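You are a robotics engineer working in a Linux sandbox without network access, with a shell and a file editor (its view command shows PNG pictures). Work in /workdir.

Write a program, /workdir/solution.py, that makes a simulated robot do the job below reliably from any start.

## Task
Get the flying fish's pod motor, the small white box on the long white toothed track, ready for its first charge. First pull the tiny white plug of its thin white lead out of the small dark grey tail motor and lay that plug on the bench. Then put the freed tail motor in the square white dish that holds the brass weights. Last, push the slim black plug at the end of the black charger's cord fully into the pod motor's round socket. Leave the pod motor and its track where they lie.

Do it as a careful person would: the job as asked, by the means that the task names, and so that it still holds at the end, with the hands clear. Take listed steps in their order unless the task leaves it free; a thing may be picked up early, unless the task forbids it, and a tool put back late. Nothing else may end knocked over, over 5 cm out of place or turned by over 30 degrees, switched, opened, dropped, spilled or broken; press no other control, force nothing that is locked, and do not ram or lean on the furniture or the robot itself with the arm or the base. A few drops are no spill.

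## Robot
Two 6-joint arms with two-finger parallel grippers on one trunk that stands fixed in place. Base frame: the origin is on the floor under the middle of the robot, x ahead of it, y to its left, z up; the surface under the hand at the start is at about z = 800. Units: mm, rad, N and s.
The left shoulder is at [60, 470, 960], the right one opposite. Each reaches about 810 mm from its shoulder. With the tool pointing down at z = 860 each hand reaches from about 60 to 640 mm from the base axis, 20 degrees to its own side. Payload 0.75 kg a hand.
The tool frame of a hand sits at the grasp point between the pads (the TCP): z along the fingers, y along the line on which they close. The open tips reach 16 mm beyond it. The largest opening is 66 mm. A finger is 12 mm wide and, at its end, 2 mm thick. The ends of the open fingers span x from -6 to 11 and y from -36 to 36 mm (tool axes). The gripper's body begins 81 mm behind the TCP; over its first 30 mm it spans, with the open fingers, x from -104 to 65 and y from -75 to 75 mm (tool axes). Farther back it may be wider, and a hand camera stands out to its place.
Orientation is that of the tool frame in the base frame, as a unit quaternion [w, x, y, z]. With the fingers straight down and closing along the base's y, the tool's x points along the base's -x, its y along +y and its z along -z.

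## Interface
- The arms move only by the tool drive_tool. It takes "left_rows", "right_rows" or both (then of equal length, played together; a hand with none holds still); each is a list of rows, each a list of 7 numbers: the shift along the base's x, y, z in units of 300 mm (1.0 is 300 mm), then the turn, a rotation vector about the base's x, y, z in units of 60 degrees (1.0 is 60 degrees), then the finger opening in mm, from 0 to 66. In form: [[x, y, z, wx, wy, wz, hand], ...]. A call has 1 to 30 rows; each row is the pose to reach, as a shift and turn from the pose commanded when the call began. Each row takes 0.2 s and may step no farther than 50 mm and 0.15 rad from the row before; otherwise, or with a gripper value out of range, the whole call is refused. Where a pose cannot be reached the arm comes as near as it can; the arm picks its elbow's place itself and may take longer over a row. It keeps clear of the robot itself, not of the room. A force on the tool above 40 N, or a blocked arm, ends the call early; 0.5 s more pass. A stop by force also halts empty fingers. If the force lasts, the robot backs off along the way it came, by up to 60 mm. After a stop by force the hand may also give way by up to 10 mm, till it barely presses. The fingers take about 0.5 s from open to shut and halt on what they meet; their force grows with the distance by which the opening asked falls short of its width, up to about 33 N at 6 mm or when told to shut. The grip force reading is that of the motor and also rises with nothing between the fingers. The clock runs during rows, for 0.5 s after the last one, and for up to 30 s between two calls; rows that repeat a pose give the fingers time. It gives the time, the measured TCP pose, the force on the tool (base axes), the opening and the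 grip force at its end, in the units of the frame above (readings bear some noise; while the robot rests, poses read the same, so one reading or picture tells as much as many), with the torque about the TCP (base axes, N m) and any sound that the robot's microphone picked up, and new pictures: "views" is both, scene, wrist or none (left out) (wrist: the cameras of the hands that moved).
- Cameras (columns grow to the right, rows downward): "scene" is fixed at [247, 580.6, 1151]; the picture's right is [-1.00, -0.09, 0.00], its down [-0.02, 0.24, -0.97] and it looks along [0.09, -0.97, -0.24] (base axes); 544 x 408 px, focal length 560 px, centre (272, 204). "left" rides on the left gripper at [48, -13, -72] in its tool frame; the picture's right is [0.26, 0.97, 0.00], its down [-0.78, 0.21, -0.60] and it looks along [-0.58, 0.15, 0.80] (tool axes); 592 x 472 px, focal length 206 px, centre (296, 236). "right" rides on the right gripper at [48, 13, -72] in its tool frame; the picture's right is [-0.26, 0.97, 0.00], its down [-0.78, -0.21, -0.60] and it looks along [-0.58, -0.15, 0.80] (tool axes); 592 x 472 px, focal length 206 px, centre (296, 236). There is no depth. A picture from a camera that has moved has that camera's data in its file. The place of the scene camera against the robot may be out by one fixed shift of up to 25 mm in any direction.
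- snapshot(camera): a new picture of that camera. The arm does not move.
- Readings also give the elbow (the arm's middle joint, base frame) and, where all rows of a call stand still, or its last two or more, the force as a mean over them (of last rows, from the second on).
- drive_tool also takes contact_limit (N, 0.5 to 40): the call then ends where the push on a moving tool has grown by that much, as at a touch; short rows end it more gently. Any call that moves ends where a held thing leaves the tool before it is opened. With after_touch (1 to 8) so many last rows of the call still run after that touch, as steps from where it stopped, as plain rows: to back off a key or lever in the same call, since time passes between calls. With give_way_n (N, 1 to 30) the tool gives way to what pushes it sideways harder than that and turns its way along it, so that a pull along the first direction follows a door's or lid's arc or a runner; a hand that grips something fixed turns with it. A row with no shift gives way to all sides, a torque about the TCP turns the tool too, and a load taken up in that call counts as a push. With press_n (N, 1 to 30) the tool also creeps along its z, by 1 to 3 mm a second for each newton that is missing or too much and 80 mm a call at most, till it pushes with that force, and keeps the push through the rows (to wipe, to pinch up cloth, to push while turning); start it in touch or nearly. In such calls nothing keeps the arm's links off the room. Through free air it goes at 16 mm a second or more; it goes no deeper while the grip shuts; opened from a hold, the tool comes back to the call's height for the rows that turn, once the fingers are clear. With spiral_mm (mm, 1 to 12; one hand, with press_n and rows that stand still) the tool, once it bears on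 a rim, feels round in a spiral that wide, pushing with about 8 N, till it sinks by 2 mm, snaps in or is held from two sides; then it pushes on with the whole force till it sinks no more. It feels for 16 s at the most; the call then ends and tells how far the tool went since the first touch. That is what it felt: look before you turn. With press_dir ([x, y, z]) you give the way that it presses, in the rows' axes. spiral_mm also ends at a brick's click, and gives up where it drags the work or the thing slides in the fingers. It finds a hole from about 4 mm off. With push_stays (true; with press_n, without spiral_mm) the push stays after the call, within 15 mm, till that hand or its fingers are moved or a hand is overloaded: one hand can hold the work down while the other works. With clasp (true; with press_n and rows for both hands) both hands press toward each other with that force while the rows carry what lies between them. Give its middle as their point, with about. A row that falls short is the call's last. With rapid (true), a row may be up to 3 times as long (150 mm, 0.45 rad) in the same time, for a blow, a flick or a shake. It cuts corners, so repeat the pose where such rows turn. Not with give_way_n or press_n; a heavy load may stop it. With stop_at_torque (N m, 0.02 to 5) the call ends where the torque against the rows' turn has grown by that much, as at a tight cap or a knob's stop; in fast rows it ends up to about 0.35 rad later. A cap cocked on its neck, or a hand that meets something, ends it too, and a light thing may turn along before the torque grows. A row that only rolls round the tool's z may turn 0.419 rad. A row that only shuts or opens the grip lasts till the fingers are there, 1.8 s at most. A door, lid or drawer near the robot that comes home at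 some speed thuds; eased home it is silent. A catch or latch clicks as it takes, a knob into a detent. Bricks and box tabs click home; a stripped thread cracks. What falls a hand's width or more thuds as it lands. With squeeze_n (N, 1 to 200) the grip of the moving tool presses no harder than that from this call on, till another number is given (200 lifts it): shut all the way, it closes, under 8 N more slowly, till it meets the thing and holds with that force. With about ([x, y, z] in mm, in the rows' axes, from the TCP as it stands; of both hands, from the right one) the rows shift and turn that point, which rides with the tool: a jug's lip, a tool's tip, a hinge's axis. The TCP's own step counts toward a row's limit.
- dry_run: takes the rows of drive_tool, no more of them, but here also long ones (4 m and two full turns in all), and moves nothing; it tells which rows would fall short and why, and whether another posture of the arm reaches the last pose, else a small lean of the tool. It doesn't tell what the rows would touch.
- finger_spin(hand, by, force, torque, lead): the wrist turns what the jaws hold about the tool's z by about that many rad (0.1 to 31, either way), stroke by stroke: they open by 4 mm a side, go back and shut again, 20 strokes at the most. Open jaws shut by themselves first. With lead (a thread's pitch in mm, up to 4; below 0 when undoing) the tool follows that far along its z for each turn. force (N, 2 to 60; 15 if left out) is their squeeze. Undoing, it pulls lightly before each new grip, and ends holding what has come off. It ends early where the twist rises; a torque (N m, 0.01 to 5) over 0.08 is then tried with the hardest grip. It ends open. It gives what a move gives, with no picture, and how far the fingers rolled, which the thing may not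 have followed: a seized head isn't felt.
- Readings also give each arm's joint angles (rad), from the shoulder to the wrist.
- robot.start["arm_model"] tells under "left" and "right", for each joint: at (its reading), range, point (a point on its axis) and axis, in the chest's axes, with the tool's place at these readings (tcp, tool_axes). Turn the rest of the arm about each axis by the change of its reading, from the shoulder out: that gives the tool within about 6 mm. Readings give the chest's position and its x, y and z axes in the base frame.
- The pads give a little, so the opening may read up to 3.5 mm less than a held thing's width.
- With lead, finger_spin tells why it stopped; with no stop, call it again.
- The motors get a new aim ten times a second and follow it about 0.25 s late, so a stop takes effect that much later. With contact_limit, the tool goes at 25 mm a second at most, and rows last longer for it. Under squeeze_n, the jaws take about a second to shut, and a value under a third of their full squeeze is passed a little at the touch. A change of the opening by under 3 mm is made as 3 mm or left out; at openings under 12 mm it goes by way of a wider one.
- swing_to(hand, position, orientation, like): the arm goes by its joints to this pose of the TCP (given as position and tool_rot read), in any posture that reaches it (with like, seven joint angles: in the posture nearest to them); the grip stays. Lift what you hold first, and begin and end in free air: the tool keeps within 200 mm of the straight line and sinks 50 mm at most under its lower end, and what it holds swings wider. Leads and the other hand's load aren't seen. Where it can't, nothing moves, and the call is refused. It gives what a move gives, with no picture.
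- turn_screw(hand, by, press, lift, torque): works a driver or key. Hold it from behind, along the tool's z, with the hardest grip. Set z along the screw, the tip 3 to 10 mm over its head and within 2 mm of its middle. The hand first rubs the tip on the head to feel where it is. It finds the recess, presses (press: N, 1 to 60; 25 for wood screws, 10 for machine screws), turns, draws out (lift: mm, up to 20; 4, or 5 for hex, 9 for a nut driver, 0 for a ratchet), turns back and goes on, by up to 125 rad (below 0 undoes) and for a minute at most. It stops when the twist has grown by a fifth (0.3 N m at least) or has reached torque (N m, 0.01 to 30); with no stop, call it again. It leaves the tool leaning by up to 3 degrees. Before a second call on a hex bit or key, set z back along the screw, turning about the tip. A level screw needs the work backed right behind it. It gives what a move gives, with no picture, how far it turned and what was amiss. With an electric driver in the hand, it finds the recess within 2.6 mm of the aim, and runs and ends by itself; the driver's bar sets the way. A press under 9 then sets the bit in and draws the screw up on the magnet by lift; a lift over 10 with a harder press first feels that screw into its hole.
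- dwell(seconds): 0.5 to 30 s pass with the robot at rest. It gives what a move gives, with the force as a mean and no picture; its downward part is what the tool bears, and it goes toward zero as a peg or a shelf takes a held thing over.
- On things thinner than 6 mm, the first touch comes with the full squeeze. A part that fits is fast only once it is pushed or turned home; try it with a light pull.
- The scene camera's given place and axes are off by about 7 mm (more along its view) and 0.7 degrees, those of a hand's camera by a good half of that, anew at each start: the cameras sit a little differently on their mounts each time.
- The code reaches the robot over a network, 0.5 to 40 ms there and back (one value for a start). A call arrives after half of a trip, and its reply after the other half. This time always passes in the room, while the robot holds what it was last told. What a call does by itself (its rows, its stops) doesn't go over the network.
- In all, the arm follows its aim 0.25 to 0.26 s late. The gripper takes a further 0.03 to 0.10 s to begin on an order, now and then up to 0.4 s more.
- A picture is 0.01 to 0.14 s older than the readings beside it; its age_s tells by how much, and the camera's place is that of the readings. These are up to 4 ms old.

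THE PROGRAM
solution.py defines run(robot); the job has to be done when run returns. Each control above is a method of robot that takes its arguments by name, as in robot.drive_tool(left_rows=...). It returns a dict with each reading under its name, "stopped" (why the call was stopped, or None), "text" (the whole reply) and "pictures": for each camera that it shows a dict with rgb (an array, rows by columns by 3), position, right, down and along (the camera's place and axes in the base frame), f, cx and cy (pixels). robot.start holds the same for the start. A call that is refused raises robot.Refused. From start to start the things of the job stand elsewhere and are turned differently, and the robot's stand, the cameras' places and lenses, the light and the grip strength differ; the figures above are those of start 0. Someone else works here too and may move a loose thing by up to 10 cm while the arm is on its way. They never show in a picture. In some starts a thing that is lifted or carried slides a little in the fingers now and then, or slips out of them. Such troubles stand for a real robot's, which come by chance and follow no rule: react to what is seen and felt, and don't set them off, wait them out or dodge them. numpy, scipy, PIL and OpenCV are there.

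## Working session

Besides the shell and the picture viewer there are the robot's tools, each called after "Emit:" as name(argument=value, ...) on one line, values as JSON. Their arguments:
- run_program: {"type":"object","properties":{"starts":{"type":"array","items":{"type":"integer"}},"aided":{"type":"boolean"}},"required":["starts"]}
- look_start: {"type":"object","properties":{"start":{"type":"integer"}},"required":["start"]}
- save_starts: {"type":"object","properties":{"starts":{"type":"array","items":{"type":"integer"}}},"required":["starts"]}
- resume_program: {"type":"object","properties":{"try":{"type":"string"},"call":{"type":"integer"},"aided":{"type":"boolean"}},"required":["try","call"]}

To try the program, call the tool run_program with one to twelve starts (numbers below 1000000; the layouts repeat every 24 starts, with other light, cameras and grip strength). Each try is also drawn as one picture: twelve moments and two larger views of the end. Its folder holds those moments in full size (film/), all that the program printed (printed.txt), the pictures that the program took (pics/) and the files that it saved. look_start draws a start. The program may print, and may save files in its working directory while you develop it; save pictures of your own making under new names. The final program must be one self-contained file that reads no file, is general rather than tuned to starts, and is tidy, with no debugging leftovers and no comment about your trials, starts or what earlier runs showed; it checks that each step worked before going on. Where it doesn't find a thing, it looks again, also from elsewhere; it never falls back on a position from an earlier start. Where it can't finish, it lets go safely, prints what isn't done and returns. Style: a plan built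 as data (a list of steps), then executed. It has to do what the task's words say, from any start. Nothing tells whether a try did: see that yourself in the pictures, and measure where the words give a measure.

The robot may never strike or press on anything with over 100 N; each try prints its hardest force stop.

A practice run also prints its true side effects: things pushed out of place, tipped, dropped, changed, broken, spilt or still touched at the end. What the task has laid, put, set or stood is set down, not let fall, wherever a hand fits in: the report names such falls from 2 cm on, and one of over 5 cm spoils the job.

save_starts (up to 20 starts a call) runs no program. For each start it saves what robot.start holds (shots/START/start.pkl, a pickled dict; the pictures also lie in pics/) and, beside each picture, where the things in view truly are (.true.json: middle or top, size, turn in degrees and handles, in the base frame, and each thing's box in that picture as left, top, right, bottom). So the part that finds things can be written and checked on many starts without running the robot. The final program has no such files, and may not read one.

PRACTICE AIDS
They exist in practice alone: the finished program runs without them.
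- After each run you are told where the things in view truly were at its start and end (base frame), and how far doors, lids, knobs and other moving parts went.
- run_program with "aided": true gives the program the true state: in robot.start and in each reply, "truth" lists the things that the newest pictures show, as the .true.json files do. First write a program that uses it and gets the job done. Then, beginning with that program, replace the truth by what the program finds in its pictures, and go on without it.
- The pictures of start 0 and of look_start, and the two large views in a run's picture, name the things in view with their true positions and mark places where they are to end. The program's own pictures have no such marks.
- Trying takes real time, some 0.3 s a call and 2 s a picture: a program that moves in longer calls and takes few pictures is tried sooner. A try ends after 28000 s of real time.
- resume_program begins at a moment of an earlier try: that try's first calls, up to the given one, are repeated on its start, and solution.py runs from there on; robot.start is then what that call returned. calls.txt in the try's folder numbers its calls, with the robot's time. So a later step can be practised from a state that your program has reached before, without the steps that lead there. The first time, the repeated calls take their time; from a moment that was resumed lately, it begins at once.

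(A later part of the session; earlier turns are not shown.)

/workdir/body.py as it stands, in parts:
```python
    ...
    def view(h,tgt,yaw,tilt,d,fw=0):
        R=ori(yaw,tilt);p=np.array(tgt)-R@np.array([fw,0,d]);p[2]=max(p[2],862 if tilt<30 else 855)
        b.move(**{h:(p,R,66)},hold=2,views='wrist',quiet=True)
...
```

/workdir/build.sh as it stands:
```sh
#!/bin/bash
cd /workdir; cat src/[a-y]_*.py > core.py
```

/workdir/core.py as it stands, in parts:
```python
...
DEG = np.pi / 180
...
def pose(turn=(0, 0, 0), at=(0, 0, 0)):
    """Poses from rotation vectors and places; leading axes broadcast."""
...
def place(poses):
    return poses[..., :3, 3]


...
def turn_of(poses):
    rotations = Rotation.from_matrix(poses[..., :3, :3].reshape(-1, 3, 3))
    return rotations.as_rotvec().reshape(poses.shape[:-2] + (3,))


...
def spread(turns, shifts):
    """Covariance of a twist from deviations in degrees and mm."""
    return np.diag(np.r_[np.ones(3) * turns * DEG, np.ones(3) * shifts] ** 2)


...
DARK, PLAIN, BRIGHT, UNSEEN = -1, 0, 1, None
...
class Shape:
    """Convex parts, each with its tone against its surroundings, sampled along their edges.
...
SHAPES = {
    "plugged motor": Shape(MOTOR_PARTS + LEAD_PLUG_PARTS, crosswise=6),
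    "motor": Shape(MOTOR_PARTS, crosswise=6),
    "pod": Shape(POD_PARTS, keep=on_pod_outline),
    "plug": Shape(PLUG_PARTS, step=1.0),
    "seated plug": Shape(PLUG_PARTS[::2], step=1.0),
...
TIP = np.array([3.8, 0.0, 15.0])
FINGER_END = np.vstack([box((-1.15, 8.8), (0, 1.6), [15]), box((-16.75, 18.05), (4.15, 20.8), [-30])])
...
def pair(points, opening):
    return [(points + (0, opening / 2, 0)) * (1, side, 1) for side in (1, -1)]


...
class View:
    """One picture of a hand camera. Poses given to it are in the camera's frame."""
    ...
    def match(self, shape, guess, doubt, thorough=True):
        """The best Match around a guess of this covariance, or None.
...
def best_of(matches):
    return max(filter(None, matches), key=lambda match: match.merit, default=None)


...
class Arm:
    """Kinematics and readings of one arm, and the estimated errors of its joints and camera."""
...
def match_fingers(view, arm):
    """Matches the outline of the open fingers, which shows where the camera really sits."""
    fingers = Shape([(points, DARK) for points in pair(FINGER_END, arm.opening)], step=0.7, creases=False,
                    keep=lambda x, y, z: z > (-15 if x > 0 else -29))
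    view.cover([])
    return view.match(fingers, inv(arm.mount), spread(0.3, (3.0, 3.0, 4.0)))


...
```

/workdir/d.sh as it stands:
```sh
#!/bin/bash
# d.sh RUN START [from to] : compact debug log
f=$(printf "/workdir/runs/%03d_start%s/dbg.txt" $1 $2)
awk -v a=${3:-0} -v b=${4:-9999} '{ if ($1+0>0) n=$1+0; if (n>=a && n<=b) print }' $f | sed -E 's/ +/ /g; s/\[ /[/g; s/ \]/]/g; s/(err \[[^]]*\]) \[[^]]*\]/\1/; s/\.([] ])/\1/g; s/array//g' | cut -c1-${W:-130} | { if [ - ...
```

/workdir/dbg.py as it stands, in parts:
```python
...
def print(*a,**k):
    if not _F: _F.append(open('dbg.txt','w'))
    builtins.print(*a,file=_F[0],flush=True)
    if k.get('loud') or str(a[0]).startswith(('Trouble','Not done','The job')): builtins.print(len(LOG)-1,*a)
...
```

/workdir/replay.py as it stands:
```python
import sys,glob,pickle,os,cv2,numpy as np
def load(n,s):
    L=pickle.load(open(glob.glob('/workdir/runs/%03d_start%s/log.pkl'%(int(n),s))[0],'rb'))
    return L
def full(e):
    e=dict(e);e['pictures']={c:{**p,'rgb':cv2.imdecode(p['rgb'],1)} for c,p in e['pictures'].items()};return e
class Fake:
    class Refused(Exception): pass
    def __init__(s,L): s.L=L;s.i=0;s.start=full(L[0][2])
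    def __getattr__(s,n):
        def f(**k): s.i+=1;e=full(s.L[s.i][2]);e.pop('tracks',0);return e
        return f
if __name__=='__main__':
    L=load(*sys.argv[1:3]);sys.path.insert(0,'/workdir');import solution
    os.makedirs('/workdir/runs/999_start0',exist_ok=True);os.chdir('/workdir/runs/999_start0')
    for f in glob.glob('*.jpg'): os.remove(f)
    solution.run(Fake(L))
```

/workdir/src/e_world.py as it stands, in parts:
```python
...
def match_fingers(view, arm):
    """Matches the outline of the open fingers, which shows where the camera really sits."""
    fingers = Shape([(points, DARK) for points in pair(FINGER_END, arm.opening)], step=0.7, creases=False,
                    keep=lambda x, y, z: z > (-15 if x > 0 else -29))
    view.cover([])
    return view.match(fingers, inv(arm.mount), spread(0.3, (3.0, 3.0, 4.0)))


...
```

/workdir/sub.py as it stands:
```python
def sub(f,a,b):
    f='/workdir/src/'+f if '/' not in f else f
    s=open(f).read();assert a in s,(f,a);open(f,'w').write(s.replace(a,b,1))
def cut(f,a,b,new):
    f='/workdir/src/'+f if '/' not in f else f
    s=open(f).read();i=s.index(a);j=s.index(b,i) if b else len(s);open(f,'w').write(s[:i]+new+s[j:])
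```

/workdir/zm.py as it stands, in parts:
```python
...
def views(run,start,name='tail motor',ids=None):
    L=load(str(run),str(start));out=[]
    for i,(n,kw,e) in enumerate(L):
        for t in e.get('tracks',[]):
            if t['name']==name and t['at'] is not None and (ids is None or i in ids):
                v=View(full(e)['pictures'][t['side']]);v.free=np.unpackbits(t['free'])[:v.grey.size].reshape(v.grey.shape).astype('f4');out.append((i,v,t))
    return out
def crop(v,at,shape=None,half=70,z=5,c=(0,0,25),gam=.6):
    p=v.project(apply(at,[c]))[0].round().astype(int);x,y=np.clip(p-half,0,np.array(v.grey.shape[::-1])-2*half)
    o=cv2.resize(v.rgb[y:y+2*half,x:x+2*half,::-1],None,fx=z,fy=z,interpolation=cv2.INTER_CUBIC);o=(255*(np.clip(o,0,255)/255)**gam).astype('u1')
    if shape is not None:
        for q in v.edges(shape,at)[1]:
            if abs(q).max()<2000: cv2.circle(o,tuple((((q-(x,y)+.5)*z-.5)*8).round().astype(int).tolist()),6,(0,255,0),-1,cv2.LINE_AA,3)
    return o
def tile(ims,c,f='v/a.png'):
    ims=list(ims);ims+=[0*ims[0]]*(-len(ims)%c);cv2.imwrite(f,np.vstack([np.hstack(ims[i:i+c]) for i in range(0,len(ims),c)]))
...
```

View /workdir/v/a.png

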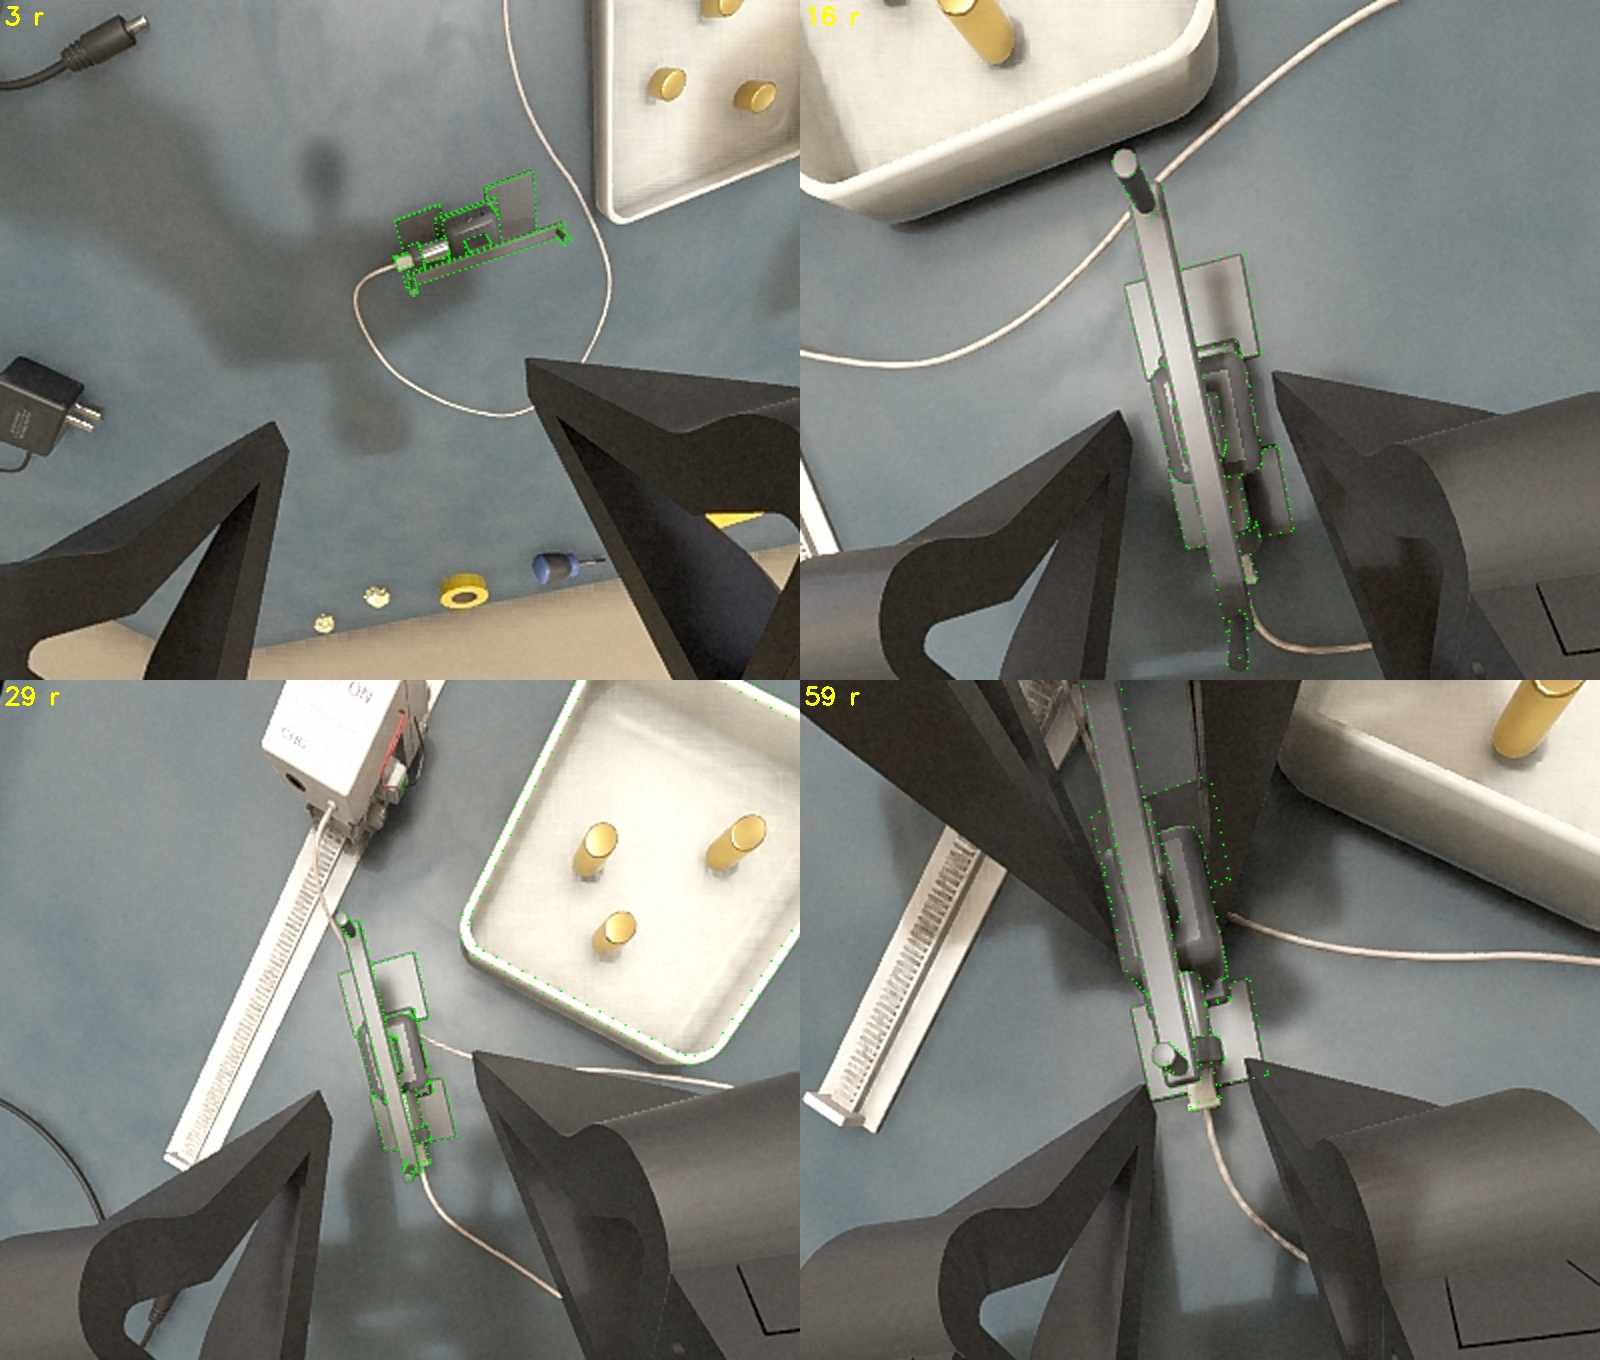

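```bash
cd /workdir; cat > t14.py <<'E'
from zm import *
np.set_printoptions(precision=1,suppress=True,linewidth=200)
def fing(op): return Shape([(points, DARK) for points in pair(FINGER_END, op)], step=0.7, creases=False,keep=lambda x, y, z: z > (-15 if x > 0 else -29))
run,s,side=int(sys.argv[1]),int(sys.argv[2]),sys.argv[3]
L=load(run,s);a=Arm(side,full(L[0][2]));m0=a.mount.copy();ims=[];seen=set()
for i,(n,k,e) in enumerate(L):
    if side in e['pictures']:
        op=e[side+'_grip_width']
        if (round(op) in seen and i>12) or op<15: continue
        seen.add(round(op))
        v=View(full(e)['pictures'][side]);a.opening=op;m=match_fingers(v,a)
        print(i,op,'q%.2f'%m.quality,place(inv(m.at)),turn_of(inv(m0)@inv(m.at))/DEG, np.sqrt(np.diag(inv(m.information+inv(spread(.3,4))))[3:]))
        ims.append(crop(v,m.at,fing(op),half=110,z=3.5,c=(0,0,0),gam=.5))
tile(ims[1:3],2)
E
python3 t14.py 24 22 right;  python3 t14.py 24 21 right; python3 t14.py 24 22 right >/dev/null
```

```text
0 66.0 q0.83 [ 50.6   9.9 -74. ] [-0.   0.4 -0.7] [0.1 0.1 0.3]
3 66.0 q0.84 [ 50.6   9.9 -73.9] [-0.   0.4 -0.7] [0.1 0.1 0.3]
6 66.0 q0.83 [ 46.   13.4 -62.1] [ 0.  -0.3  0.5] [0.1 0.1 0.2]
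10 39.9 q0.97 [ 52.4  13.5 -80.9] [ 0.1 -0.1  0.1] [0.2 0.1 0.4]
12 39.9 q0.97 [ 52.4  13.5 -80.8] [ 0.1 -0.1  0.1] [0.2 0.1 0.4]
20 21.0 q0.59 [ 51.3  12.9 -77.8] [0.1 0.  0.2] [0.5 0.2 1.2]
49 26.1 q0.95 [ 52.4  13.4 -80.7] [ 0.1 -0.   0.1] [0.3 0.1 0.7]
90 25.2 q0.85 [ 52.4  13.3 -80.4] [ 0.1 -0.1  0.1] [0.3 0.1 0.8]
132 24.3 q0.89 [ 52.4  13.4 -80.3] [ 0.1 -0.1  0.1] [0.3 0.1 0.8]
258 23.4 q0.81 [ 51.9  13.2 -79.4] [ 0.1 -0.1  0.1] [0.3 0.1 0.8]
0 66.0 q0.96 [ 49.4   8.  -74.5] [-0.  -0.1 -0.1] [0.1 0.1 0.2]
3 66.0 q0.98 [ 49.4   8.  -74.5] [ 0.  -0.1 -0.1] [0.1 0.1 0.2]
6 66.0 q0.88 [ 49.4   7.9 -74.6] [-0.  -0.1 -0.1] [0.1 0.1 0.2]
10 39.9 q0.96 [ 49.    8.1 -74. ] [ 0.1 -0.1 -0. ] [0.1 0.1 0.4]
12 39.9 q0.97 [ 49.   8. -74.] [ 0.  -0.1 -0.1] [0.1 0.1 0.4]
23 21.1 q0.76 [ 48.4   7.9 -72.6] [ 0.1 -0.   0.2] [0.3 0.1 0.8]
55 26.1 q0.95 [ 48.8   8.  -73.5] [ 0.1 -0.1 -0. ] [0.2 0.1 0.5]
156 30.0 q0.95 [ 49.2   8.  -74.2] [ 0.1 -0.1 -0. ] [0.2 0.1 0.5]
297 23.8 q0.86 [ 48.6   7.9 -73. ] [ 0.  -0.1 -0.1] [0.2 0.1 0.6]
```

View /workdir/v/a.png

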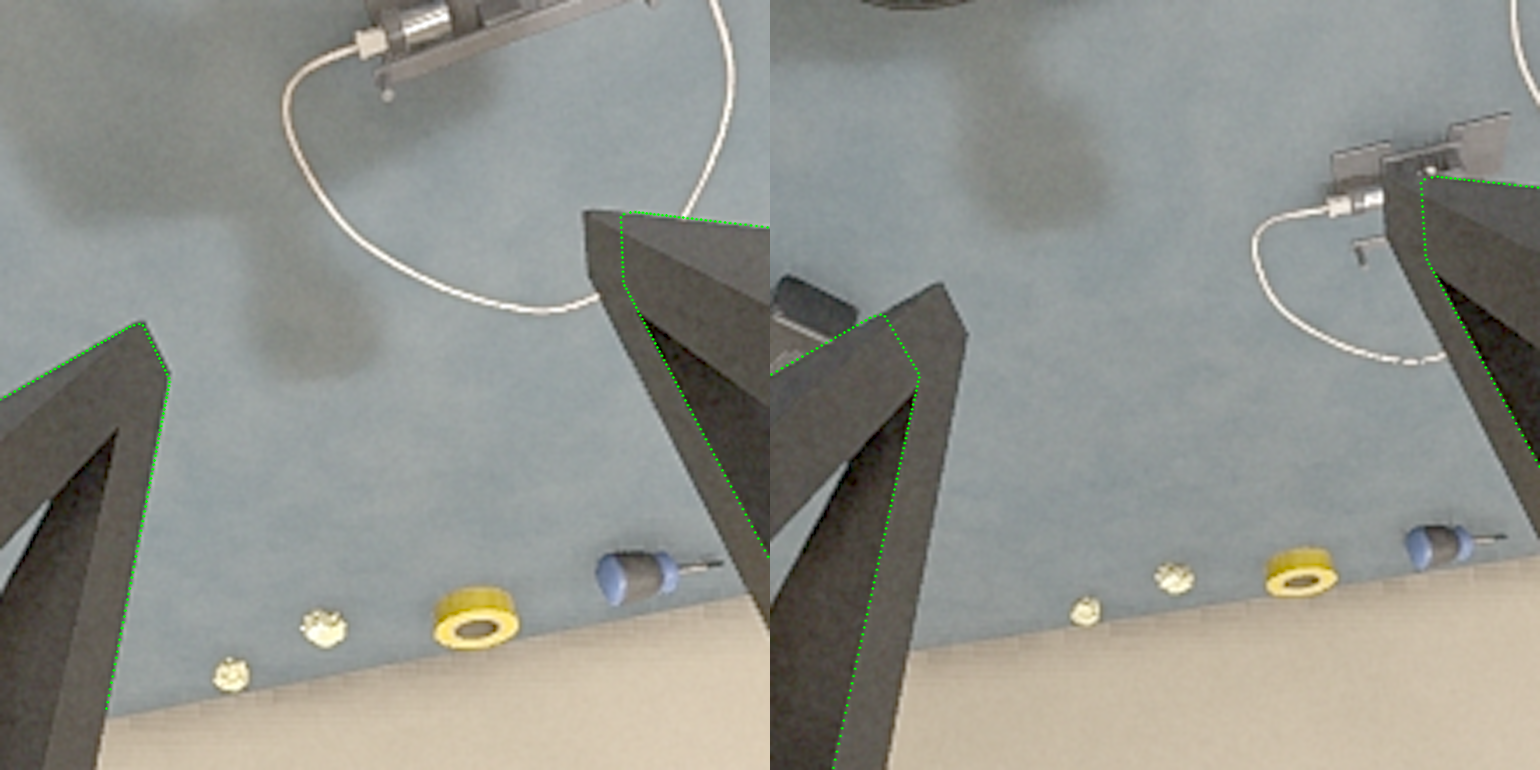

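```bash
cd /workdir; cat > e1.py <<'E'
from sub import *
sub('e_world.py','''    return view.match(fingers, inv(arm.mount), spread(0.3, (3.0, 3.0, 4.0)))''','''    sight = (TIP - place(arm.mount)) / norm(TIP - place(arm.mount))
    return best_of(view.match(fingers, inv(arm.mount) @ pose(at=distance * sight), spread(0.3, 3.0), False)
                   for distance in range(-15, 16, 5))''')
E
python3 e1.py; ./build.sh; cat > t15.py <<'E'
from zm import *
import glob,time,re
np.set_printoptions(precision=1,suppress=True,linewidth=200)
for d in sorted(glob.glob('runs/02[2-4]_start*')):
    run,s=map(int,re.findall(r'\d+',d));L=load(run,s)
    for side in ('left','right'):
        a=Arm(side,full(L[0][2]));m0=a.mount.copy();R=[]
        ids=[i for i,(n,k,e) in enumerate(L) if side in e['pictures'] and e[side+'_grip_width']>35][:5]
        t=time.time()
        for i in ids:
            e=L[i][2];v=View(full(e)['pictures'][side]);a.opening=e[side+'_grip_width'];m=match_fingers(v,a);R.append((m.quality,place(inv(m.at))))
        P=np.array([r[1] for r in R]);med=np.median(P,0);ts=[t for n,k,e in L for t in e.get('tracks',[]) if t['side']==side];used=place(inv(ts[-1]['tool'])@ts[-1]['cam'])
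        print(run,s,side[0],med-place(m0),'used off %.1f'%norm(used-med),' '.join('%.2f/%.1f'%(q,norm(p-med)) for q,p in R),'%.1fs'%((time.time()-t)/5) if 0 else '')
E
time python3 t15.py
```

```text
22 2 l [ 2.5 -2.8 -1.6] used off 0.1 0.96/0.1 0.96/0.1 0.98/0.0 0.92/0.1 0.91/0.1 
22 2 r [ 4.6  2.  -3.8] used off 0.0 0.95/0.0 0.99/0.0 0.94/0.0 0.97/0.1 0.98/0.1 
22 3 l [ 6.5  4.1 -3.1] used off 0.1 0.96/0.0 0.97/0.0 0.94/0.0 0.84/0.1 0.81/0.1 
22 3 r [-0.1  2.2  6.1] used off 0.1 0.95/0.0 0.97/0.0 0.83/0.0 0.88/0.5 0.92/0.5 
22 4 l [-2.8  0.2  0.8] used off 0.0 0.98/0.1 0.95/0.0 0.87/0.0 0.88/0.1 0.82/0.1 
22 4 r [-3.4  0.7  5.5] used off 0.1 0.93/0.1 0.98/0.1 0.86/0.1 0.93/0.2 0.97/0.2 
22 5 l [-2.3  2.9  4.7] used off 0.1 0.95/0.1 0.93/0.1 0.86/0.0 0.80/0.5 0.80/0.5 
22 5 r [-1.8 -2.9  4.9] used off 0.1 0.93/0.1 0.94/0.0 0.83/0.0 0.93/0.3 0.89/0.3 
22 6 l [-1.5  4.4  5.6] used off 0.1 0.98/0.1 0.95/0.1 0.94/0.1 0.83/0.2 0.80/0.1 
22 6 r [-2.7  0.3 -6.7] used off 0.0 0.98/0.0 0.97/0.0 0.83/0.0 0.95/0.6 0.95/0.5 
22 7 l [-6.2 -2.5  5.5] used off 0.1 0.97/0.1 0.97/0.0 0.94/0.1 0.93/0.2 0.95/0.2 
22 7 r [ 2.8 -1.6 -1.4] used off 0.1 0.98/0.1 0.99/0.1 0.94/0.1 0.98/0.2 0.98/0.2 
23 10 l [-2.6  5.4  1.2] used off 0.1 0.97/0.0 0.95/0.1 0.93/0.0 0.95/0.7 0.95/0.7 
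23 10 r [-0.5 -0.6  0.3] used off 0.0 0.93/0.1 0.97/0.0 0.85/0.1 0.93/0.9 0.93/1.0 
23 11 l [-0.2 -1.1  4.1] used off 0.1 0.98/0.0 0.94/0.0 0.97/0.1 0.97/0.4 0.97/0.4 
23 11 r [ 4.3  2.7 -4.4] used off 0.0 0.98/0.0 0.99/0.0 0.89/0.0 0.97/0.5 0.98/0.5 
23 12 l [ 2.5  1.1 -2.6] used off 0.0 0.97/0.0 0.93/0.0 0.95/0.0 0.91/0.6 0.77/8.9 
23 12 r [ 0.2 -3.9  2.3] used off 0.0 0.92/0.1 0.97/0.0 0.96/0.0 0.95/0.7 0.95/0.7 
23 13 l [ 5.3 -3.3 -2.3] used off 0.1 0.93/0.1 0.96/0.1 0.92/0.0 0.86/0.0 0.86/0.1 
23 13 r [ 6.8 -1.7 -5.5] used off 0.0 0.95/0.0 0.98/0.1 0.86/0.0 0.93/0.1 0.91/0.0 
23 8 l [-1.1 -5.7 -2. ] used off 0.1 0.97/0.1 0.95/0.1 0.96/0.0 0.94/0.3 0.96/0.3 
23 8 r [-5.2  1.3 -3.1] used off 0.0 0.97/0.0 0.99/0.0 0.96/0.1 0.96/0.3 0.96/0.3 
23 9 l [-1.3  0.1  2.1] used off 0.1 0.97/0.1 0.95/0.1 0.89/0.2 0.92/0.6 0.90/0.5 
23 9 r [-0.8  2.3 -1.9] used off 0.1 0.88/0.1 0.98/0.1 0.83/0.2 0.95/0.5 0.95/0.4 
24 14 l [ 1.5 -0.2 -3.1] used off 0.0 0.96/0.1 0.97/0.0 0.91/0.1 0.96/0.2 0.96/0.2 
24 14 r [ 2.9 -1.5 -2.9] used off 0.0 0.98/0.0 0.99/0.0 0.90/0.0 0.97/0.2 0.97/0.2 
24 15 l [-3.5 -0.7  1.1] used off 0.1 0.97/0.0 0.94/0.0 0.94/0.1 0.91/0.4 0.83/0.2 
24 15 r [3.6 3.  2. ] used off 0.0 0.97/0.1 0.99/0.0 0.94/0.0 0.96/0.3 0.97/0.3 
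24 16 l [ 3.7 -1.9  0.2] used off 0.1 0.89/0.1 0.90/0.1 0.84/0.1 0.90/0.0 0.89/0.1 
24 16 r [-1.9  1.5 -1.7] used off 0.0 0.96/0.1 0.96/0.0 0.80/0.0 0.95/0.0 0.96/0.0 
24 17 l [ 5.  -1.4 -3.4] used off 0.1 0.94/0.1 0.94/0.1 0.93/0.1 0.89/0.3 0.91/0.4 
24 17 r [ 1.2 -2.8  0.8] used off 0.0 0.98/0.0 0.97/0.0 0.87/0.0 0.96/0.2 0.97/0.2 
24 18 l [-0.1  1.4 -1.6] used off 0.1 0.94/0.0 0.92/0.1 0.88/0.1 0.93/0.1 0.86/0.1 
24 18 r [-6.2  5.6  2.8] used off 0.1 0.94/0.1 0.95/0.1 0.70/0.3 0.86/0.1 0.91/0.1 
24 19 l [0.6 3.8 1.3] used off 0.1 0.96/0.1 0.95/0.1 0.91/0.1 0.94/0.3 0.95/0.2 
24 19 r [-4.7 -2.1 -0.1] used off 0.0 0.98/0.0 0.99/0.0 0.87/0.1 0.97/0.2 0.97/0.3 
24 20 l [-1.9  1.9 -1. ] used off 0.1 0.95/0.1 0.92/0.1 0.79/0.1 0.96/0.0 0.88/0.0 
24 20 r [4.9 0.5 1.2] used off 0.0 0.92/0.0 0.96/0.0 0.80/0.0 0.97/0.0 0.94/0.1 
24 21 l [-4.6 -2.7  5.2] used off 0.0 0.97/0.0 0.96/0.0 0.93/0.1 0.88/0.4 0.87/0.4 
24 21 r [ 1.1 -4.7 -2.2] used off 0.1 0.96/0.1 0.98/0.0 0.88/0.1 0.96/0.6 0.97/0.6 
24 22 l [-2.7  1.8  1.2] used off 0.2 0.96/0.1 0.94/0.2 0.92/0.1 0.85/0.5 0.91/0.5 
24 22 r [ 4.6  0.9 -9.1] used off 8.6 0.98/0.1 0.98/0.1 0.90/0.1 0.97/0.5 0.97/0.6 
24 23 l [-2.4 -0.4  6.2] used off 0.1 0.96/0.1 0.98/0.1 0.95/0.0 0.96/0.1 0.96/0.1 
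24 23 r [ 0.7  2.  -2.7] used off 0.0 0.93/0.1 0.96/0.0 0.87/0.1 0.88/0.5 0.93/0.6 
real	1m42.154s
user	1m38.354s
sys	0m3.959s
```

```bash
cd /workdir; W=125 ./d.sh 24 17 195 262 | cut -c1-125
```

```text
195 mv l n1 t358 [359.5 -10.7 825.4] err [1.7 1.8 0.1] F [-2 10 7] w 28.8
195 mv r n6 t358 [355.1 -62.8 824.1] err [3 -4.7 -3.7] F [0 -18 -6] w 7.6
196 mv l n2 t360 [359.5 -10.5 825.3] err [1.7 2 -0] F [-2 13 7] w 28.8
196 mv r n4 t360 [354.7 -62.5 824.2] err [2.7 -4.4 -3.6] F [16 -10 -7] w 7.6
197 mv l n2 t362 [359.4 -11 825.2] err [1.5 1.5 -0.1] F [8 8 11] w 28.8
197 mv r n4 t362 [350.9 -62.8 823.2] err [-1.1 -4.8 -4.6] F [6 -17 -10] w 7.6
198 mv l n2 t363 [358.5 -10.3 825.2] err [0.7 2.2 -0.1] F [-4 21 8] w 28.8
198 mv r n4 t363 [350 -62.3 824.1] err [-2.1 -4.2 -3.7] F [1 -23 -9] w 7.6
199 mv l n1 t364 [358.2 -10.1 825.3] err [-0.3 0.2 0.2] F [-13 15 3] w 28.8
199 mv r n1 t364 [349.8 -61.8 824.6] err [-0.1 0.5 0.5] F [8 5 -7] w 7.6
200 look r | pod d130 q0.78 s0.65 e2.2/0.4 m1 | char d102 q0.45 s0.70 e7.9/1.1 m13
201 look l | pod d130 q0.87 s0.76 e0.6/0.2 m0 | char d122 q0.14 s0.56 e1.8/0.5 m4 X
 REL [-8.8 10.3 -1.6] [-1.2 -1.1 2.5]
== push t 365.9
202 mv l n1 t368 [358.8 -10.4 825.2] err [0.3 -0.1 -0.1] F [-8 11 2] w 28.8
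202 mv r n4 t368 [359 -61.9 826.5] err [1.3 -0.7 0.7] F [-7 -7 5] w 7.7
203 mv l n1 t369 [358.9 -10.5 825.1] err [0.3 -0.2 -0.2] F [7 -7 6] w 28.8
203 mv r n1 t369 [358.9 -61.9 826.3] err [1.2 -0.8 0.5] F [-9 -9 3] w 7.7
204 mv l n1 t370 [358.8 -10.3 825] err [0.3 -0 -0.3] F [11 -11 5] w 28.8
204 mv r n1 t370 [357.9 -61.6 824.5] err [0.1 -0.5 -1.3] F [-11 -11 2] w 7.7
205 mv l n1 t371 [357.6 -9.6 825.2] err [-0.9 0.6 -0.1] F [-9 13 3] w 28.8
205 mv r n1 t371 [356.8 -60.6 824.1] err [-0.9 0.5 -1.6] F [12 9 -8] w 7.7
206 mv l n1 t372 [357.7 -9.7 824.9] err [-0.8 0.5 -0.4] F [9 -7 10] w 28.8
206 mv r n1 t372 [357.6 -61.2 825.5] err [-0.1 -0 -0.2] F [10 10 -8] w 7.7
207 mv l n1 t373 [357.7 -9.8 825] err [-0 -0 0.1] F [6 -6 7] w 28.8
207 mv r n1 t373 [358.7 -62.4 825.7] err [1.1 -1.2 0.2] F [6 8 -7] w 7.7
208 look r | pod d133 q0.80 s0.57 e1.0/0.3 m0 | char d101 q0.45 s0.70 e1.0/1.4 m1
209 look l | pod d130 q0.88 s0.74 e0.8/0.4 m1 | char d120 q0.19 s0.76 e1.6/0.9 m2 X
 REL [0.9 8.4 -0.2] [-0.2 -0.1 0.8]
== push t 374.9
210 mv l n1 t376 [358.3 -9.7 825.2] err [0 0.1 0] F [6 -6 6] w 28.8
210 mv r n2 t376 [358.8 -60.9 826.3] err [1.1 -0.9 -0.1] F [11 8 -5] w 7.7
211 mv l n1 t378 [358.2 -9.7 825.2] err [-0.1 0.1 0] F [6 -5 6] w 28.8
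211 mv r n1 t378 [358.8 -60.9 826.2] err [1 -0.9 -0.2] F [11 8 -6] w 7.7
212 mv l n1 t378 [358.2 -9.7 825.2] err [-0.1 0.1 0] F [5 -3 6] w 28.8
212 mv r n1 t378 [356.8 -61.1 826] err [-0.9 -1 -0.4] F [-1 -4 -7] w 7.7
213 mv l n1 t379 [358.2 -9.6 825.2] err [-0.1 0.2 0] F [5 -3 6] w 28.8
213 mv r n1 t379 [356.8 -61 826.4] err [-0.9 -1 -0.1] F [2 -2 -6] w 7.7
214 mv l n1 t380 [358.6 -9.2 825.1] err [0.3 0.6 -0.1] F [1 2 6] w 28.8
214 mv r n1 t380 [358 -60.4 826.4] err [0.3 -0.4 -0] F [-8 -13 7] w 7.7
215 mv l n1 t381 [358.6 -9 825.2] err [0 0.2 0.1] F [1 -1 5] w 28.8
215 mv r n1 t381 [358.1 -60.3 826.4] err [0.1 0.1 0] F [-2 -5 5] w 7.7
216 look r | pod d133 q0.83 s0.57 e0.9/0.1 m0 | char d101 q0.49 s0.71 e0.5/0.8 m0
217 look l | pod d130 q0.88 s0.75 e0.1/0.2 m0 | char d119 q0.16 s0.68 e0.7/1.0 m1 X
 REL [-0.3 10.5 0.2] [0.3 -0.4 1]
 -> True
218 fingers r 24 -> 23.6 0.0 [357.8 -59.3 826.8] F [-3 -5 3]
219 mv r n5 t387 [357.6 -60.1 849.5] err [-0.3 -0.8 -2.3] F [0 1 -10] w 23.6
220 mv r n3 t388 [356.8 -77.4 879.4] err [-0.2 2 0.8] F [10 10 -6] w 23.6
221 fingers l 58 -> 57.8 0.1 [358 -7.9 823] F [0 0 4]
222 mv l n5 t391 [356.8 -6.8 845.3] err [-1.2 1 -2.7] F [-2 2 -8] w 57.8
223 mv l n3 t393 [356.5 11.6 875.1] err [-0.6 -0.4 0.3] F [12 -14 -6] w 57.8
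== check_connection t 392.6
224 mv r n2 t394 [353.2 -96.6 896.3] err [0 1.3 0.7] F [11 11 -6] w 23.6
225 look r | pod d211 q0.86 s0.97 e1.5/0.5 m0 | char d175 q0.27 s1.00 e15.4/2.0 m11 X
226 mv l n1 t396 [356.8 12.5 880.1] err [0.5 0.6 0.1] F [-1 0 -10] w 57.8
227 mv l n1 t397 [357.3 32 892.9] err [-0.8 -1.6 1.9] F [12 -14 -4] w 57.8
228 look l | pod d205 q0.86 s1.00 e3.3/0.3 m1 | tail d242 q0.55 s0.86 e3.8/0.9 m4 | char d197 q0.27 s1.00 e2.0/1.6 m0 X
229 mv r n2 t400 [352.6 -114.7 926.8] err [0 1.4 -0.5] F [11 11 -4] w 23.6
230 look r | pod d246 q0.87 s1.00 e0.7/0.1 m0 | tail d297 q0.61 s0.72 e1.6/0.4 m3 | char d210 q0.33 s1.00 e19.6/1.3 m20 X
231 mv l n2 t402 [359.1 53.5 923.4] err [1.1 -1.6 0.9] F [12 -13 -3] w 57.8
232 look l | pod d240 q0.87 s1.00 e1.8/0.3 m1 | dish d264 q0.83 s0.68 e1.4/0.2 m1 | tail d272 q0.55 s0.99 e1.4/0.4 m4 | char 
Trouble on the way to push the charger's plug into the pod motor's socket: the charger plug is not where it was expected
== clear_hands t 402.8
233 mv r n27 t410 [290.6 -279.4 987] err [-4.4 2.6 2] F [9 8 3] w 23.6
234 mv l n27 t416 [289.3 277.1 990.3] err [-5.7 -5 5.3] F [9 -10 4] w 57.8
== survey t 415.8
235 mv l n9 t418 [446.9 69.4 969.6] err [1.9 -0.6 -15.4] F [-17 21 -8] w 65.8
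235 mv r n7 t418 [466.6 -169.9 973.8] err [1.6 0.1 -11.2] F [-14 -12 -6] w 65.7
236 look l | dish d279 q0.67 s0.98 e5.5/1.0 m0 | tail d286 q0.53 s0.93 e1.8/0.8 m1
 search charger plug ('q0.36 s1.00 m0', ([524.6, 187.8, 800]), -96)
237 look r | dish d326 q0.87 s0.80 e6.3/1.4 m1 | tail d316 q0.55 s1.00 e2.8/0.6 m5
 search charger plug ('q0.45 s1.00 m0', ([546.8, 3.7, 800]), -66)
238 mv l n5 t425 [325.1 49.1 986.3] err [0.1 -0.9 1.3] F [11 -21 4] w 65.8
238 mv r n5 t425 [334.4 -229.2 990] err [-0.6 0.8 5] F [11 10 3] w 65.7
239 look l | pod d285 q0.78 s1.00 e7.6/0.7 m4 | dish d361 q0.42 s0.85 e7.0/0.6 m5 X | tail d366 q0.37 s0.97 e4.7/0.3 m2 X
 search charger plug ('q0.65 s1.00 m0', ([339.7, -63.4, 799.9]), 18)
240 look r | pod d342 q0.78 s0.91 e5.5/0.3 m1 | char d312 q0.71 s1.00 e0.3/0.7 m1
 search charger plug ('q0.76 s1.00 m0', ([341.1, -65.8, 800]), 20)
== connect t 428.1
241 mv l n10 t432 [296.5 283 993.9] err [1.5 0.9 8.9] F [9 -9 4] w 65.8
242 mv r n23 t438 [349.4 -89.6 891.4] err [0.4 -2.4 -3.6] F [1 2 6] w 29.7
243 mv r n2 t439 [349.4 -88.5 842.6] err [0.3 -1.3 -0.5] F [1 1 6] w 29.7
244 look r | char d144 q0.72 s1.00 e5.4/2.1 m2 | pod d159 q0.80 s0.90 e0.6/0.4 m1
245 mv r n4 t442 [341 -76.1 815.7] err [-2.2 -2.5 -2.8] F [-8 -8 5] w 29.7
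246 look r | char d114 q0.71 s1.00 e0.3/0.7 m1 | pod d127 q0.71 s0.65 e0.2/0.2 m0
247 mv r n2 t444 [344.2 -73.4 817.9] err [1.1 0.3 -0.6] F [6 3 -9] w 29.7
248 look r | char d117 q0.70 s1.00 e0.2/0.3 m0 | pod d129 q0.70 s0.70 e0.2/0.1 m0
249 mv r n4 t446 [343.3 -63.4 808.9] err [3 2.2 3.9] F [-8 -10 5] w 29.7
250 mv r n2 t448 [342.6 -64.1 807.6] err [2.3 1.6 2.7] F [-4 -2 6] w 29.8
251 mv r n1 t448 [342.6 -64.5 807.5] err [2.3 1.2 2.6] F [0 1 7] w 29.9
252 mv r n1 t450 [342.4 -65.3 807.5] err [2.1 0.3 2.6] F [0 -1 9] w 30.1
253 mv r n1 t450 [342.4 -65.4 807.5] err [2 0.2 2.6] F [10 6 12] w 30.2
254 mv r n1 t451 [342.3 -65.4 807.5] err [2 0.2 2.6] F [0 -2 12] w 30.2
255 mv r n1 t452 [342.5 -65.1 807.4] err [2.2 0.5 2.5] F [7 1 16] w 30.1
256 look r | char d106 q0.66 s1.00 e0.8/0.1 m0 | pod d116 q0.68 s0.68 e0.2/0.1 m0
257 mv r n2 t454 [342.7 -64.1 807.4] err [2.5 1.5 2.5] F [9 2 16] w 30.4
258 mv r n2 t456 [342.8 -65 807.5] err [2.6 0.6 2.5] F [11 4 16] w 30.5
259 mv r n2 t457 [342.4 -65.1 807.5] err [2.2 0.6 2.5] F [7 1 18] w 30.8
260 mv r n2 t458 [342.3 -65.4 807.3] err [2.1 0.3 2.4] F [10 1 20] w 31.0
261 mv r n2 t459 [342 -65 807.5] err [1.8 0.7 2.5] F [10 2 19] w 30.9
262 mv r n2 t460 [341.1 -64.5 807.8] err [0.9 1.1 2.9] F [14 4 22] w 31.1
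```

```bash
cd /workdir; W=125 ./d.sh 24 17 176 195 | cut -c1-125; cat zs.py; python3 zs.py 24 17 186,187,193,194,200,201
```

```text
176 look l | pod d130 q0.88 s0.78 e0.3/0.2 m1 | char d126 q0.51 s0.56 e0.4/0.4 m0
 REL [0.5 -2.8 0] [-0.5 0.2 -0.2]
177 mv r n9 t334 [353.3 -70.1 826] err [3.7 -5.4 -2] F [-11 -20 7] w 7.5
178 look r | pod d134 q0.77 s0.65 e1.9/0.1 m3 | char d102 q0.67 s0.54 e0.2/0.3 m0
179 look l | pod d130 q0.90 s0.78 e0.8/0.1 m1 | char d126 q0.44 s0.56 e0.4/0.3 m0
 REL [2.5 -0.4 -1.9] [-0.5 -0.1 -0.5]
 -> False
== enter_socket t 335.5
180 mv r n3 t337 [352.1 -75.1 829.7] err [1 0.5 0.7] F [11 11 -7] w 7.5
181 look r | pod d140 q0.80 s0.70 e0.6/0.1 m0 | char d102 q0.67 s0.53 e0.2/0.2 m0
182 look l | pod d130 q0.88 s0.79 e0.1/0.2 m0 | char d127 q0.52 s0.56 e0.2/0.4 m0
 REL [0.7 -5.6 1.6] [-0.2 0 -0.2]
183 mv r n3 t341 [351.8 -72.1 830.5] err [0.8 0.6 2.6] F [-8 -10 5] w 7.5
184 mv r n2 t342 [352.9 -71.4 829.3] err [1.9 1.3 1.3] F [-3 -4 5] w 7.5
185 mv r n2 t344 [350.1 -73.8 825.9] err [-0.9 -1.1 -2.1] F [3 1 4] w 7.5
186 mv r n2 t345 [350.1 -71.6 828.4] err [-0.9 1 0.5] F [-5 -4 4] w 7.5
187 mv r n1 t346 [352.2 -72.1 827.4] err [1.2 0.5 -0.5] F [12 11 -7] w 7.5
188 mv r n1 t346 [351.3 -73.4 828.3] err [0.3 -0.8 0.3] F [9 10 -8] w 7.5
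189 look r | pod d138 q0.80 s0.67 e0.7/0.2 m0 | char d102 q0.68 s0.53 e0.1/0.2 m0
190 look l | pod d130 q0.88 s0.79 e0.5/0.1 m0 | char d126 q0.55 s0.56 e0.4/0.5 m0
 REL [0.4 -3.5 0.6] [-0.4 -0 -0]
191 mv r n10 t352 [353.1 -69.4 828.3] err [2.2 -5.7 0.4] F [-10 -19 7] w 7.5
192 look r | pod d136 q0.82 s0.64 e1.1/0.2 m1 | char d102 q0.62 s0.54 e0.1/0.4 m0
193 look l | pod d130 q0.88 s0.78 e0.9/0.2 m1 | char d125 q0.48 s0.54 e0.4/0.3 m0
 REL [1.5 -0.3 0.2] [-0.3 -0.1 -0.3]
 -> True
== push_home t 353.9
== push t 353.9
194 mv l n1 t356 [359.1 -11.1 825.3] err [1.3 1.4 -0] F [1 6 6] w 28.8
194 mv r n6 t356 [356.5 -66.4 822.1] err [4.5 -8.3 -5.7] F [-10 -24 5] w 7.5
195 mv l n1 t358 [359.5 -10.7 825.4] err [1.7 1.8 0.1] F [-2 10 7] w 28.8
195 mv r n6 t358 [355.1 -62.8 824.1] err [3 -4.7 -3.7] F [0 -18 -6] w 7.6
import sys
from zm import *
run,start=sys.argv[1:3];ids=tuple(map(int,sys.argv[3].split(',')))
P={i:(v,t) for i,v,t in views(run,start,'pod motor',ids)};G={i:t for i,v,t in views(run,start,'charger plug',ids)}
ims=[]
for i in ids:
    v,t=P[i];half=26;z=7
    o=crop(v,t['at'],None,half,z,c=SOCKET-(0,3,0),gam=.55)
    p=v.project(apply(t['at'],[SOCKET-(0,3,0)]))[0].round().astype(int);x,y=np.clip(p-half,0,np.array(v.grey.shape[::-1])-2*half)
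    if len(sys.argv)<5:
      for at,pts,col in ((t['at'],np.vstack([rod(1,SOCKET[::2],[SOCKET[1]],3.2,12),[SOCKET]]),(0,255,0)),)+(((G[i]['at'],np.vstack([rod(1,(0,4.5),[PLUG_TIP],1.4,8),rod(1,(0,4.5),[PLUG_SHOULDER],4.5,12)]),(0,0,255)),) if i in G else ()):
        for q in v.project(apply(at,pts)): cv2.circle(o,tuple((((q-(x,y)+.5)*z-.5)*8).round().astype(int).tolist()),10,col,-1,cv2.LINE_AA,3)
    cv2.putText(o,'%d%s'%(i,t['side'][0]),(4,20),0,.7,(0,255,255),2);ims.append(o)
tile(ims,4)Traceback (most recent call last):
  File "/workdir/zs.py", line 7, in <module>
    v,t=P[i];half=26;z=7
        ~^^^
KeyError: 186
```

```bash
cd /workdir; W=135 ./d.sh 24 21 165 208 | grep -v " mv l"| cut -c1-135; echo ======; W=135 ./d.sh 24 15 140 166 | cut -c1-135
```

```text
165 mv r n2 t291 [376.4 -261.2 804.5] err [1.8 0.3 4.5] F [-0 -3 14] w 30.4
166 mv r n3 t292 [376.7 -261.3 804.5] err [2.1 0.2 7] F [-1 -6 21] w 30.7
167 mv r n1 t293 [376.6 -261.3 804.5] err [-0.1 0 0] F [2 -5 13] w 30.4
168 fingers r 0 -> 7.3 29.0 [375.9 -260 804.3] F [2 0 2]
169 look r | char d105 q0.64 s0.52 e0.3/0.2 m0
170 mv r n2 t297 [375.5 -260.9 831.7] err [-0.6 -0.9 -1.3] F [-2 1 -9] w 7.6
171 mv r n6 t298 [346.8 -121.8 830.5] err [0.8 -1.1 -2.5] F [-9 -8 3] w 7.6
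172 look r | pod d166 q0.81 s0.61 e3.9/1.0 m1 | char d105 q0.43 s0.53 e1.6/1.2 m1
176 look l | pod d163 q0.92 s1.00 e3.1/0.4 m1
178 look l | pod d134 q0.91 s1.00 e0.2/0.2 m0
181 look l | pod d119 q0.90 s1.00 e0.3/0.2 m0
182 fingers l 0 -> 29.0 29.5 [352.1 -15.8 824.2] F [-4 6 3]
183 look l | pod d119 q0.90 s0.93 e0.8/0.5 m1
184 mv r n13 t322 [344 -85.7 832] err [-1.4 -1.2 -0.1] F [-8 -10 3] w 7.6
185 mv r n1 t323 [347.5 -84.5 833.6] err [2 0.1 1.5] F [-5 -5 4] w 7.6
186 mv r n1 t324 [348.1 -84.5 832.9] err [2.7 0 0.8] F [2 1 5] w 7.6
187 mv r n1 t325 [342.3 -85.5 830.5] err [-3.1 -1 -1.6] F [4 2 2] w 7.6
188 mv r n2 t326 [345.6 -84.3 832.7] err [0.2 0.3 0.5] F [-5 -5 3] w 7.6
189 look r | pod d147 q0.79 s0.70 e1.3/0.3 m0 | char d106 q0.49 s0.55 e3.5/1.1 m2
190 look l | pod d119 q0.90 s0.86 e0.8/0.2 m1 | char d124 q0.51 s0.48 e3.7/4.9 m9
 REL [0.2 -12.4 4.7] [6 0.1 -0.2]
== enter_socket t 328.0
191 mv r n3 t330 [343.5 -77.9 830] err [-2.1 -0.6 -1.1] F [-10 -10 1] w 7.6
192 mv r n1 t331 [346.3 -76.4 831] err [0.7 0.9 0] F [-5 -6 3] w 7.6
193 look r | pod d139 q0.78 s0.68 e1.3/0.3 m0 | char d106 q0.46 s0.58 e0.1/0.5 m0
194 look l | pod d118 q0.90 s0.83 e0.3/0.0 m0 | char d118 q0.48 s0.56 e0.4/2.1 m1
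 REL [0.5 -4.1 2] [2.8 -0.1 0.1]
195 mv r n2 t334 [343.9 -75.5 829.4] err [-1.6 -1.3 -0.2] F [-10 -11 1] w 7.6
196 mv r n2 t336 [345.4 -74.3 829] err [-0.2 -0 -0.6] F [-9 -10 2] w 7.6
197 look r | pod d135 q0.64 s0.63 e0.4/0.2 m0 | char d106 q0.44 s0.56 e0.2/0.2 m0
198 look l | pod d118 q0.91 s0.83 e0.3/0.0 m0 | char d119 q0.43 s0.54 e0.5/0.2 m0
 REL [-0.2 -2.6 -0.6] [-0.2 0.3 0.1]
199 mv r n9 t341 [346.5 -69.3 828.2] err [1 -3.9 -1.1] F [-10 -15 4] w 7.6
200 look r | pod d133 q0.70 s0.58 e0.7/0.3 m1 | char d106 q0.37 s0.57 e0.2/0.6 m0 X
201 look r | char d106 q0.48 s0.70 e9.4/2.0 m5 | pod d133 q0.61 s0.63 e0.2/0.1 m0
202 look l | pod d119 q0.90 s0.80 e0.7/0.2 m1 | char d113 q0.15 s0.77 e0.8/2.4 m0 X
 REL [4.6 10 -3.9] [-1.4 0.2 1.4]
 -> False
== enter_socket t 343.8
203 mv r n6 t346 [341.1 -85.3 828] err [-0.7 -0.5 -4.7] F [11 12 -5] w 7.3
204 mv r n2 t347 [342.3 -86.1 832.5] err [0.5 -1.3 -0.1] F [12 10 -4] w 7.3
205 look r | pod d143 q0.76 s0.61 e0.6/0.1 m0 | char d108 q0.34 s0.70 e1.3/2.4 m1 X
206 look r | char d108 q0.34 s0.68 e1.3/1.3 m0 X | pod d143 q0.77 s0.60 e0.0/0.1 m0
Trouble on the way to push the charger's plug into the pod motor's socket: the charger plug is not where it was expected
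== clear_hands t 349.4
== put_back t 349.4
207 mv r n6 t352 [340.9 -99.9 832.5] err [-1.1 1.1 0.2] F [12 12 -6] w 7.3
208 mv r n7 t354 [368.1 -267.2 825.4] err [-1 0.8 4.3] F [12 6 -6] w 7.3
======
140 fingers r 31 -> 31.0 0.1 [436.6 68.1 817.9] F [3 4 5]
141 mv r n5 t266 [435.5 67.8 838.9] err [-1.1 -0.3 -4] F [-2 -4 -9] w 31.0
142 mv r n3 t267 [431 56.1 876] err [-0.1 2.2 5.3] F [18 25 -3] w 31.0
143 look r | tail d171 q0.65 s0.94 e1.0/0.6 m0 | dish d173 q0.78 s0.80 e3.5/0.5 m5
== survey t 267.8
== connect t 267.8
144 mv r n1 t269 [429.3 53.1 894.2] err [-0.7 -1.3 -0.8] F [-3 -3 -9] w 31.0
145 mv r n14 t273 [373.9 -282.5 904.4] err [6 -0.7 9.4] F [14 6 -4] w 31.0
146 mv r n2 t274 [364.1 -283.1 888.8] err [-3.8 -1.3 -6.2] F [-14 -2 0] w 31.0
147 mv r n2 t275 [371.1 -283.8 842.5] err [3.2 -2 -0.5] F [3 -0 6] w 31.0
148 look r | char d144 q0.72 s1.00 e2.1/0.5 m0
149 mv r n4 t278 [366.7 -267.7 817.7] err [-1.4 -0.8 -0.7] F [-1 -2 7] w 31.0
150 look r | char d117 q0.73 s1.00 e1.7/0.3 m1
151 mv r n4 t280 [365.1 -260.2 804.2] err [-3 -1.6 -0.7] F [-12 -6 5] w 31.0
152 mv r n1 t281 [368.6 -258.2 804.2] err [0.5 0.4 -0.7] F [-12 -6 5] w 31.0
153 look r | char d104 q0.74 s1.00 e0.3/0.1 m0
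154 mv r n1 t283 [369.5 -256.2 810.5] err [0.7 1.7 5.5] F [4 1 -10] w 31.0
155 mv r n1 t284 [369.7 -256 810.8] err [0.2 0.2 0.3] F [3 1 -8] w 31.0
156 fingers r 0 -> 0.0 25.0 [370.3 -255.6 812.8] F [-0 -1 -6]
Trouble on the way to push the charger's plug into the pod motor's socket: the right fingers stand at 0.0 mm on the charger plug
== clear_hands t 285.5
157 fingers r 14 -> 13.9 0.1 [370.6 -255.5 813.1] F [3 -1 -6]
158 mv r n5 t289 [369.9 -254.9 841.6] err [-0.7 0.6 3.5] F [-2 -1 -11] w 13.9
159 mv r n3 t290 [369.3 -273.1 873.4] err [0 0.9 2.5] F [-1 2 -10] w 13.9
160 mv r n1 t291 [369 -273.2 894.2] err [-0.3 -0.1 -0.8] F [-0 1 -12] w 13.9
161 mv r n27 t297 [295 -278.6 987.2] err [0 3.4 2.2] F [12 9 5] w 13.9
== survey t 297.1
== connect t 297.1
162 mv r n27 t303 [366.2 -284.9 887.3] err [-1.8 -2.5 -7.7] F [3 0 6] w 29.9
163 mv r n2 t304 [367.1 -283.6 842.5] err [-0.8 -1.2 -0.6] F [2 2 7] w 29.9
164 look r | char d144 q0.74 s1.00 e0.6/0.2 m0
165 mv r n4 t307 [366.9 -267.1 816.6] err [-1.3 -0.1 -1.9] F [-11 -4 5] w 29.9
166 look r | char d116 q0.74 s1.00 e0.2/0.1 m0
```

```bash
cd /workdir; cat > zp.py <<'E'
import sys
from zm import *
run,start=sys.argv[1:3];ids=tuple(map(int,sys.argv[3].split(',')));ims=[]
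for i,v,t in views(run,start,'charger plug',ids):
    o=crop(v,t['at'],SHAPES['plug'] if len(sys.argv)<5 else None,48,4,c=(0,10,4.5),gam=.55);cv2.putText(o,'%d%s q%.2f'%(i,t['side'][0],t['q']),(4,20),0,.7,(0,255,255),2);ims.append(o)
tile(ims,4)
E
python3 zp.py 24 21 169,172,189,197,200,201,202,205
```

```text
(no output)
```

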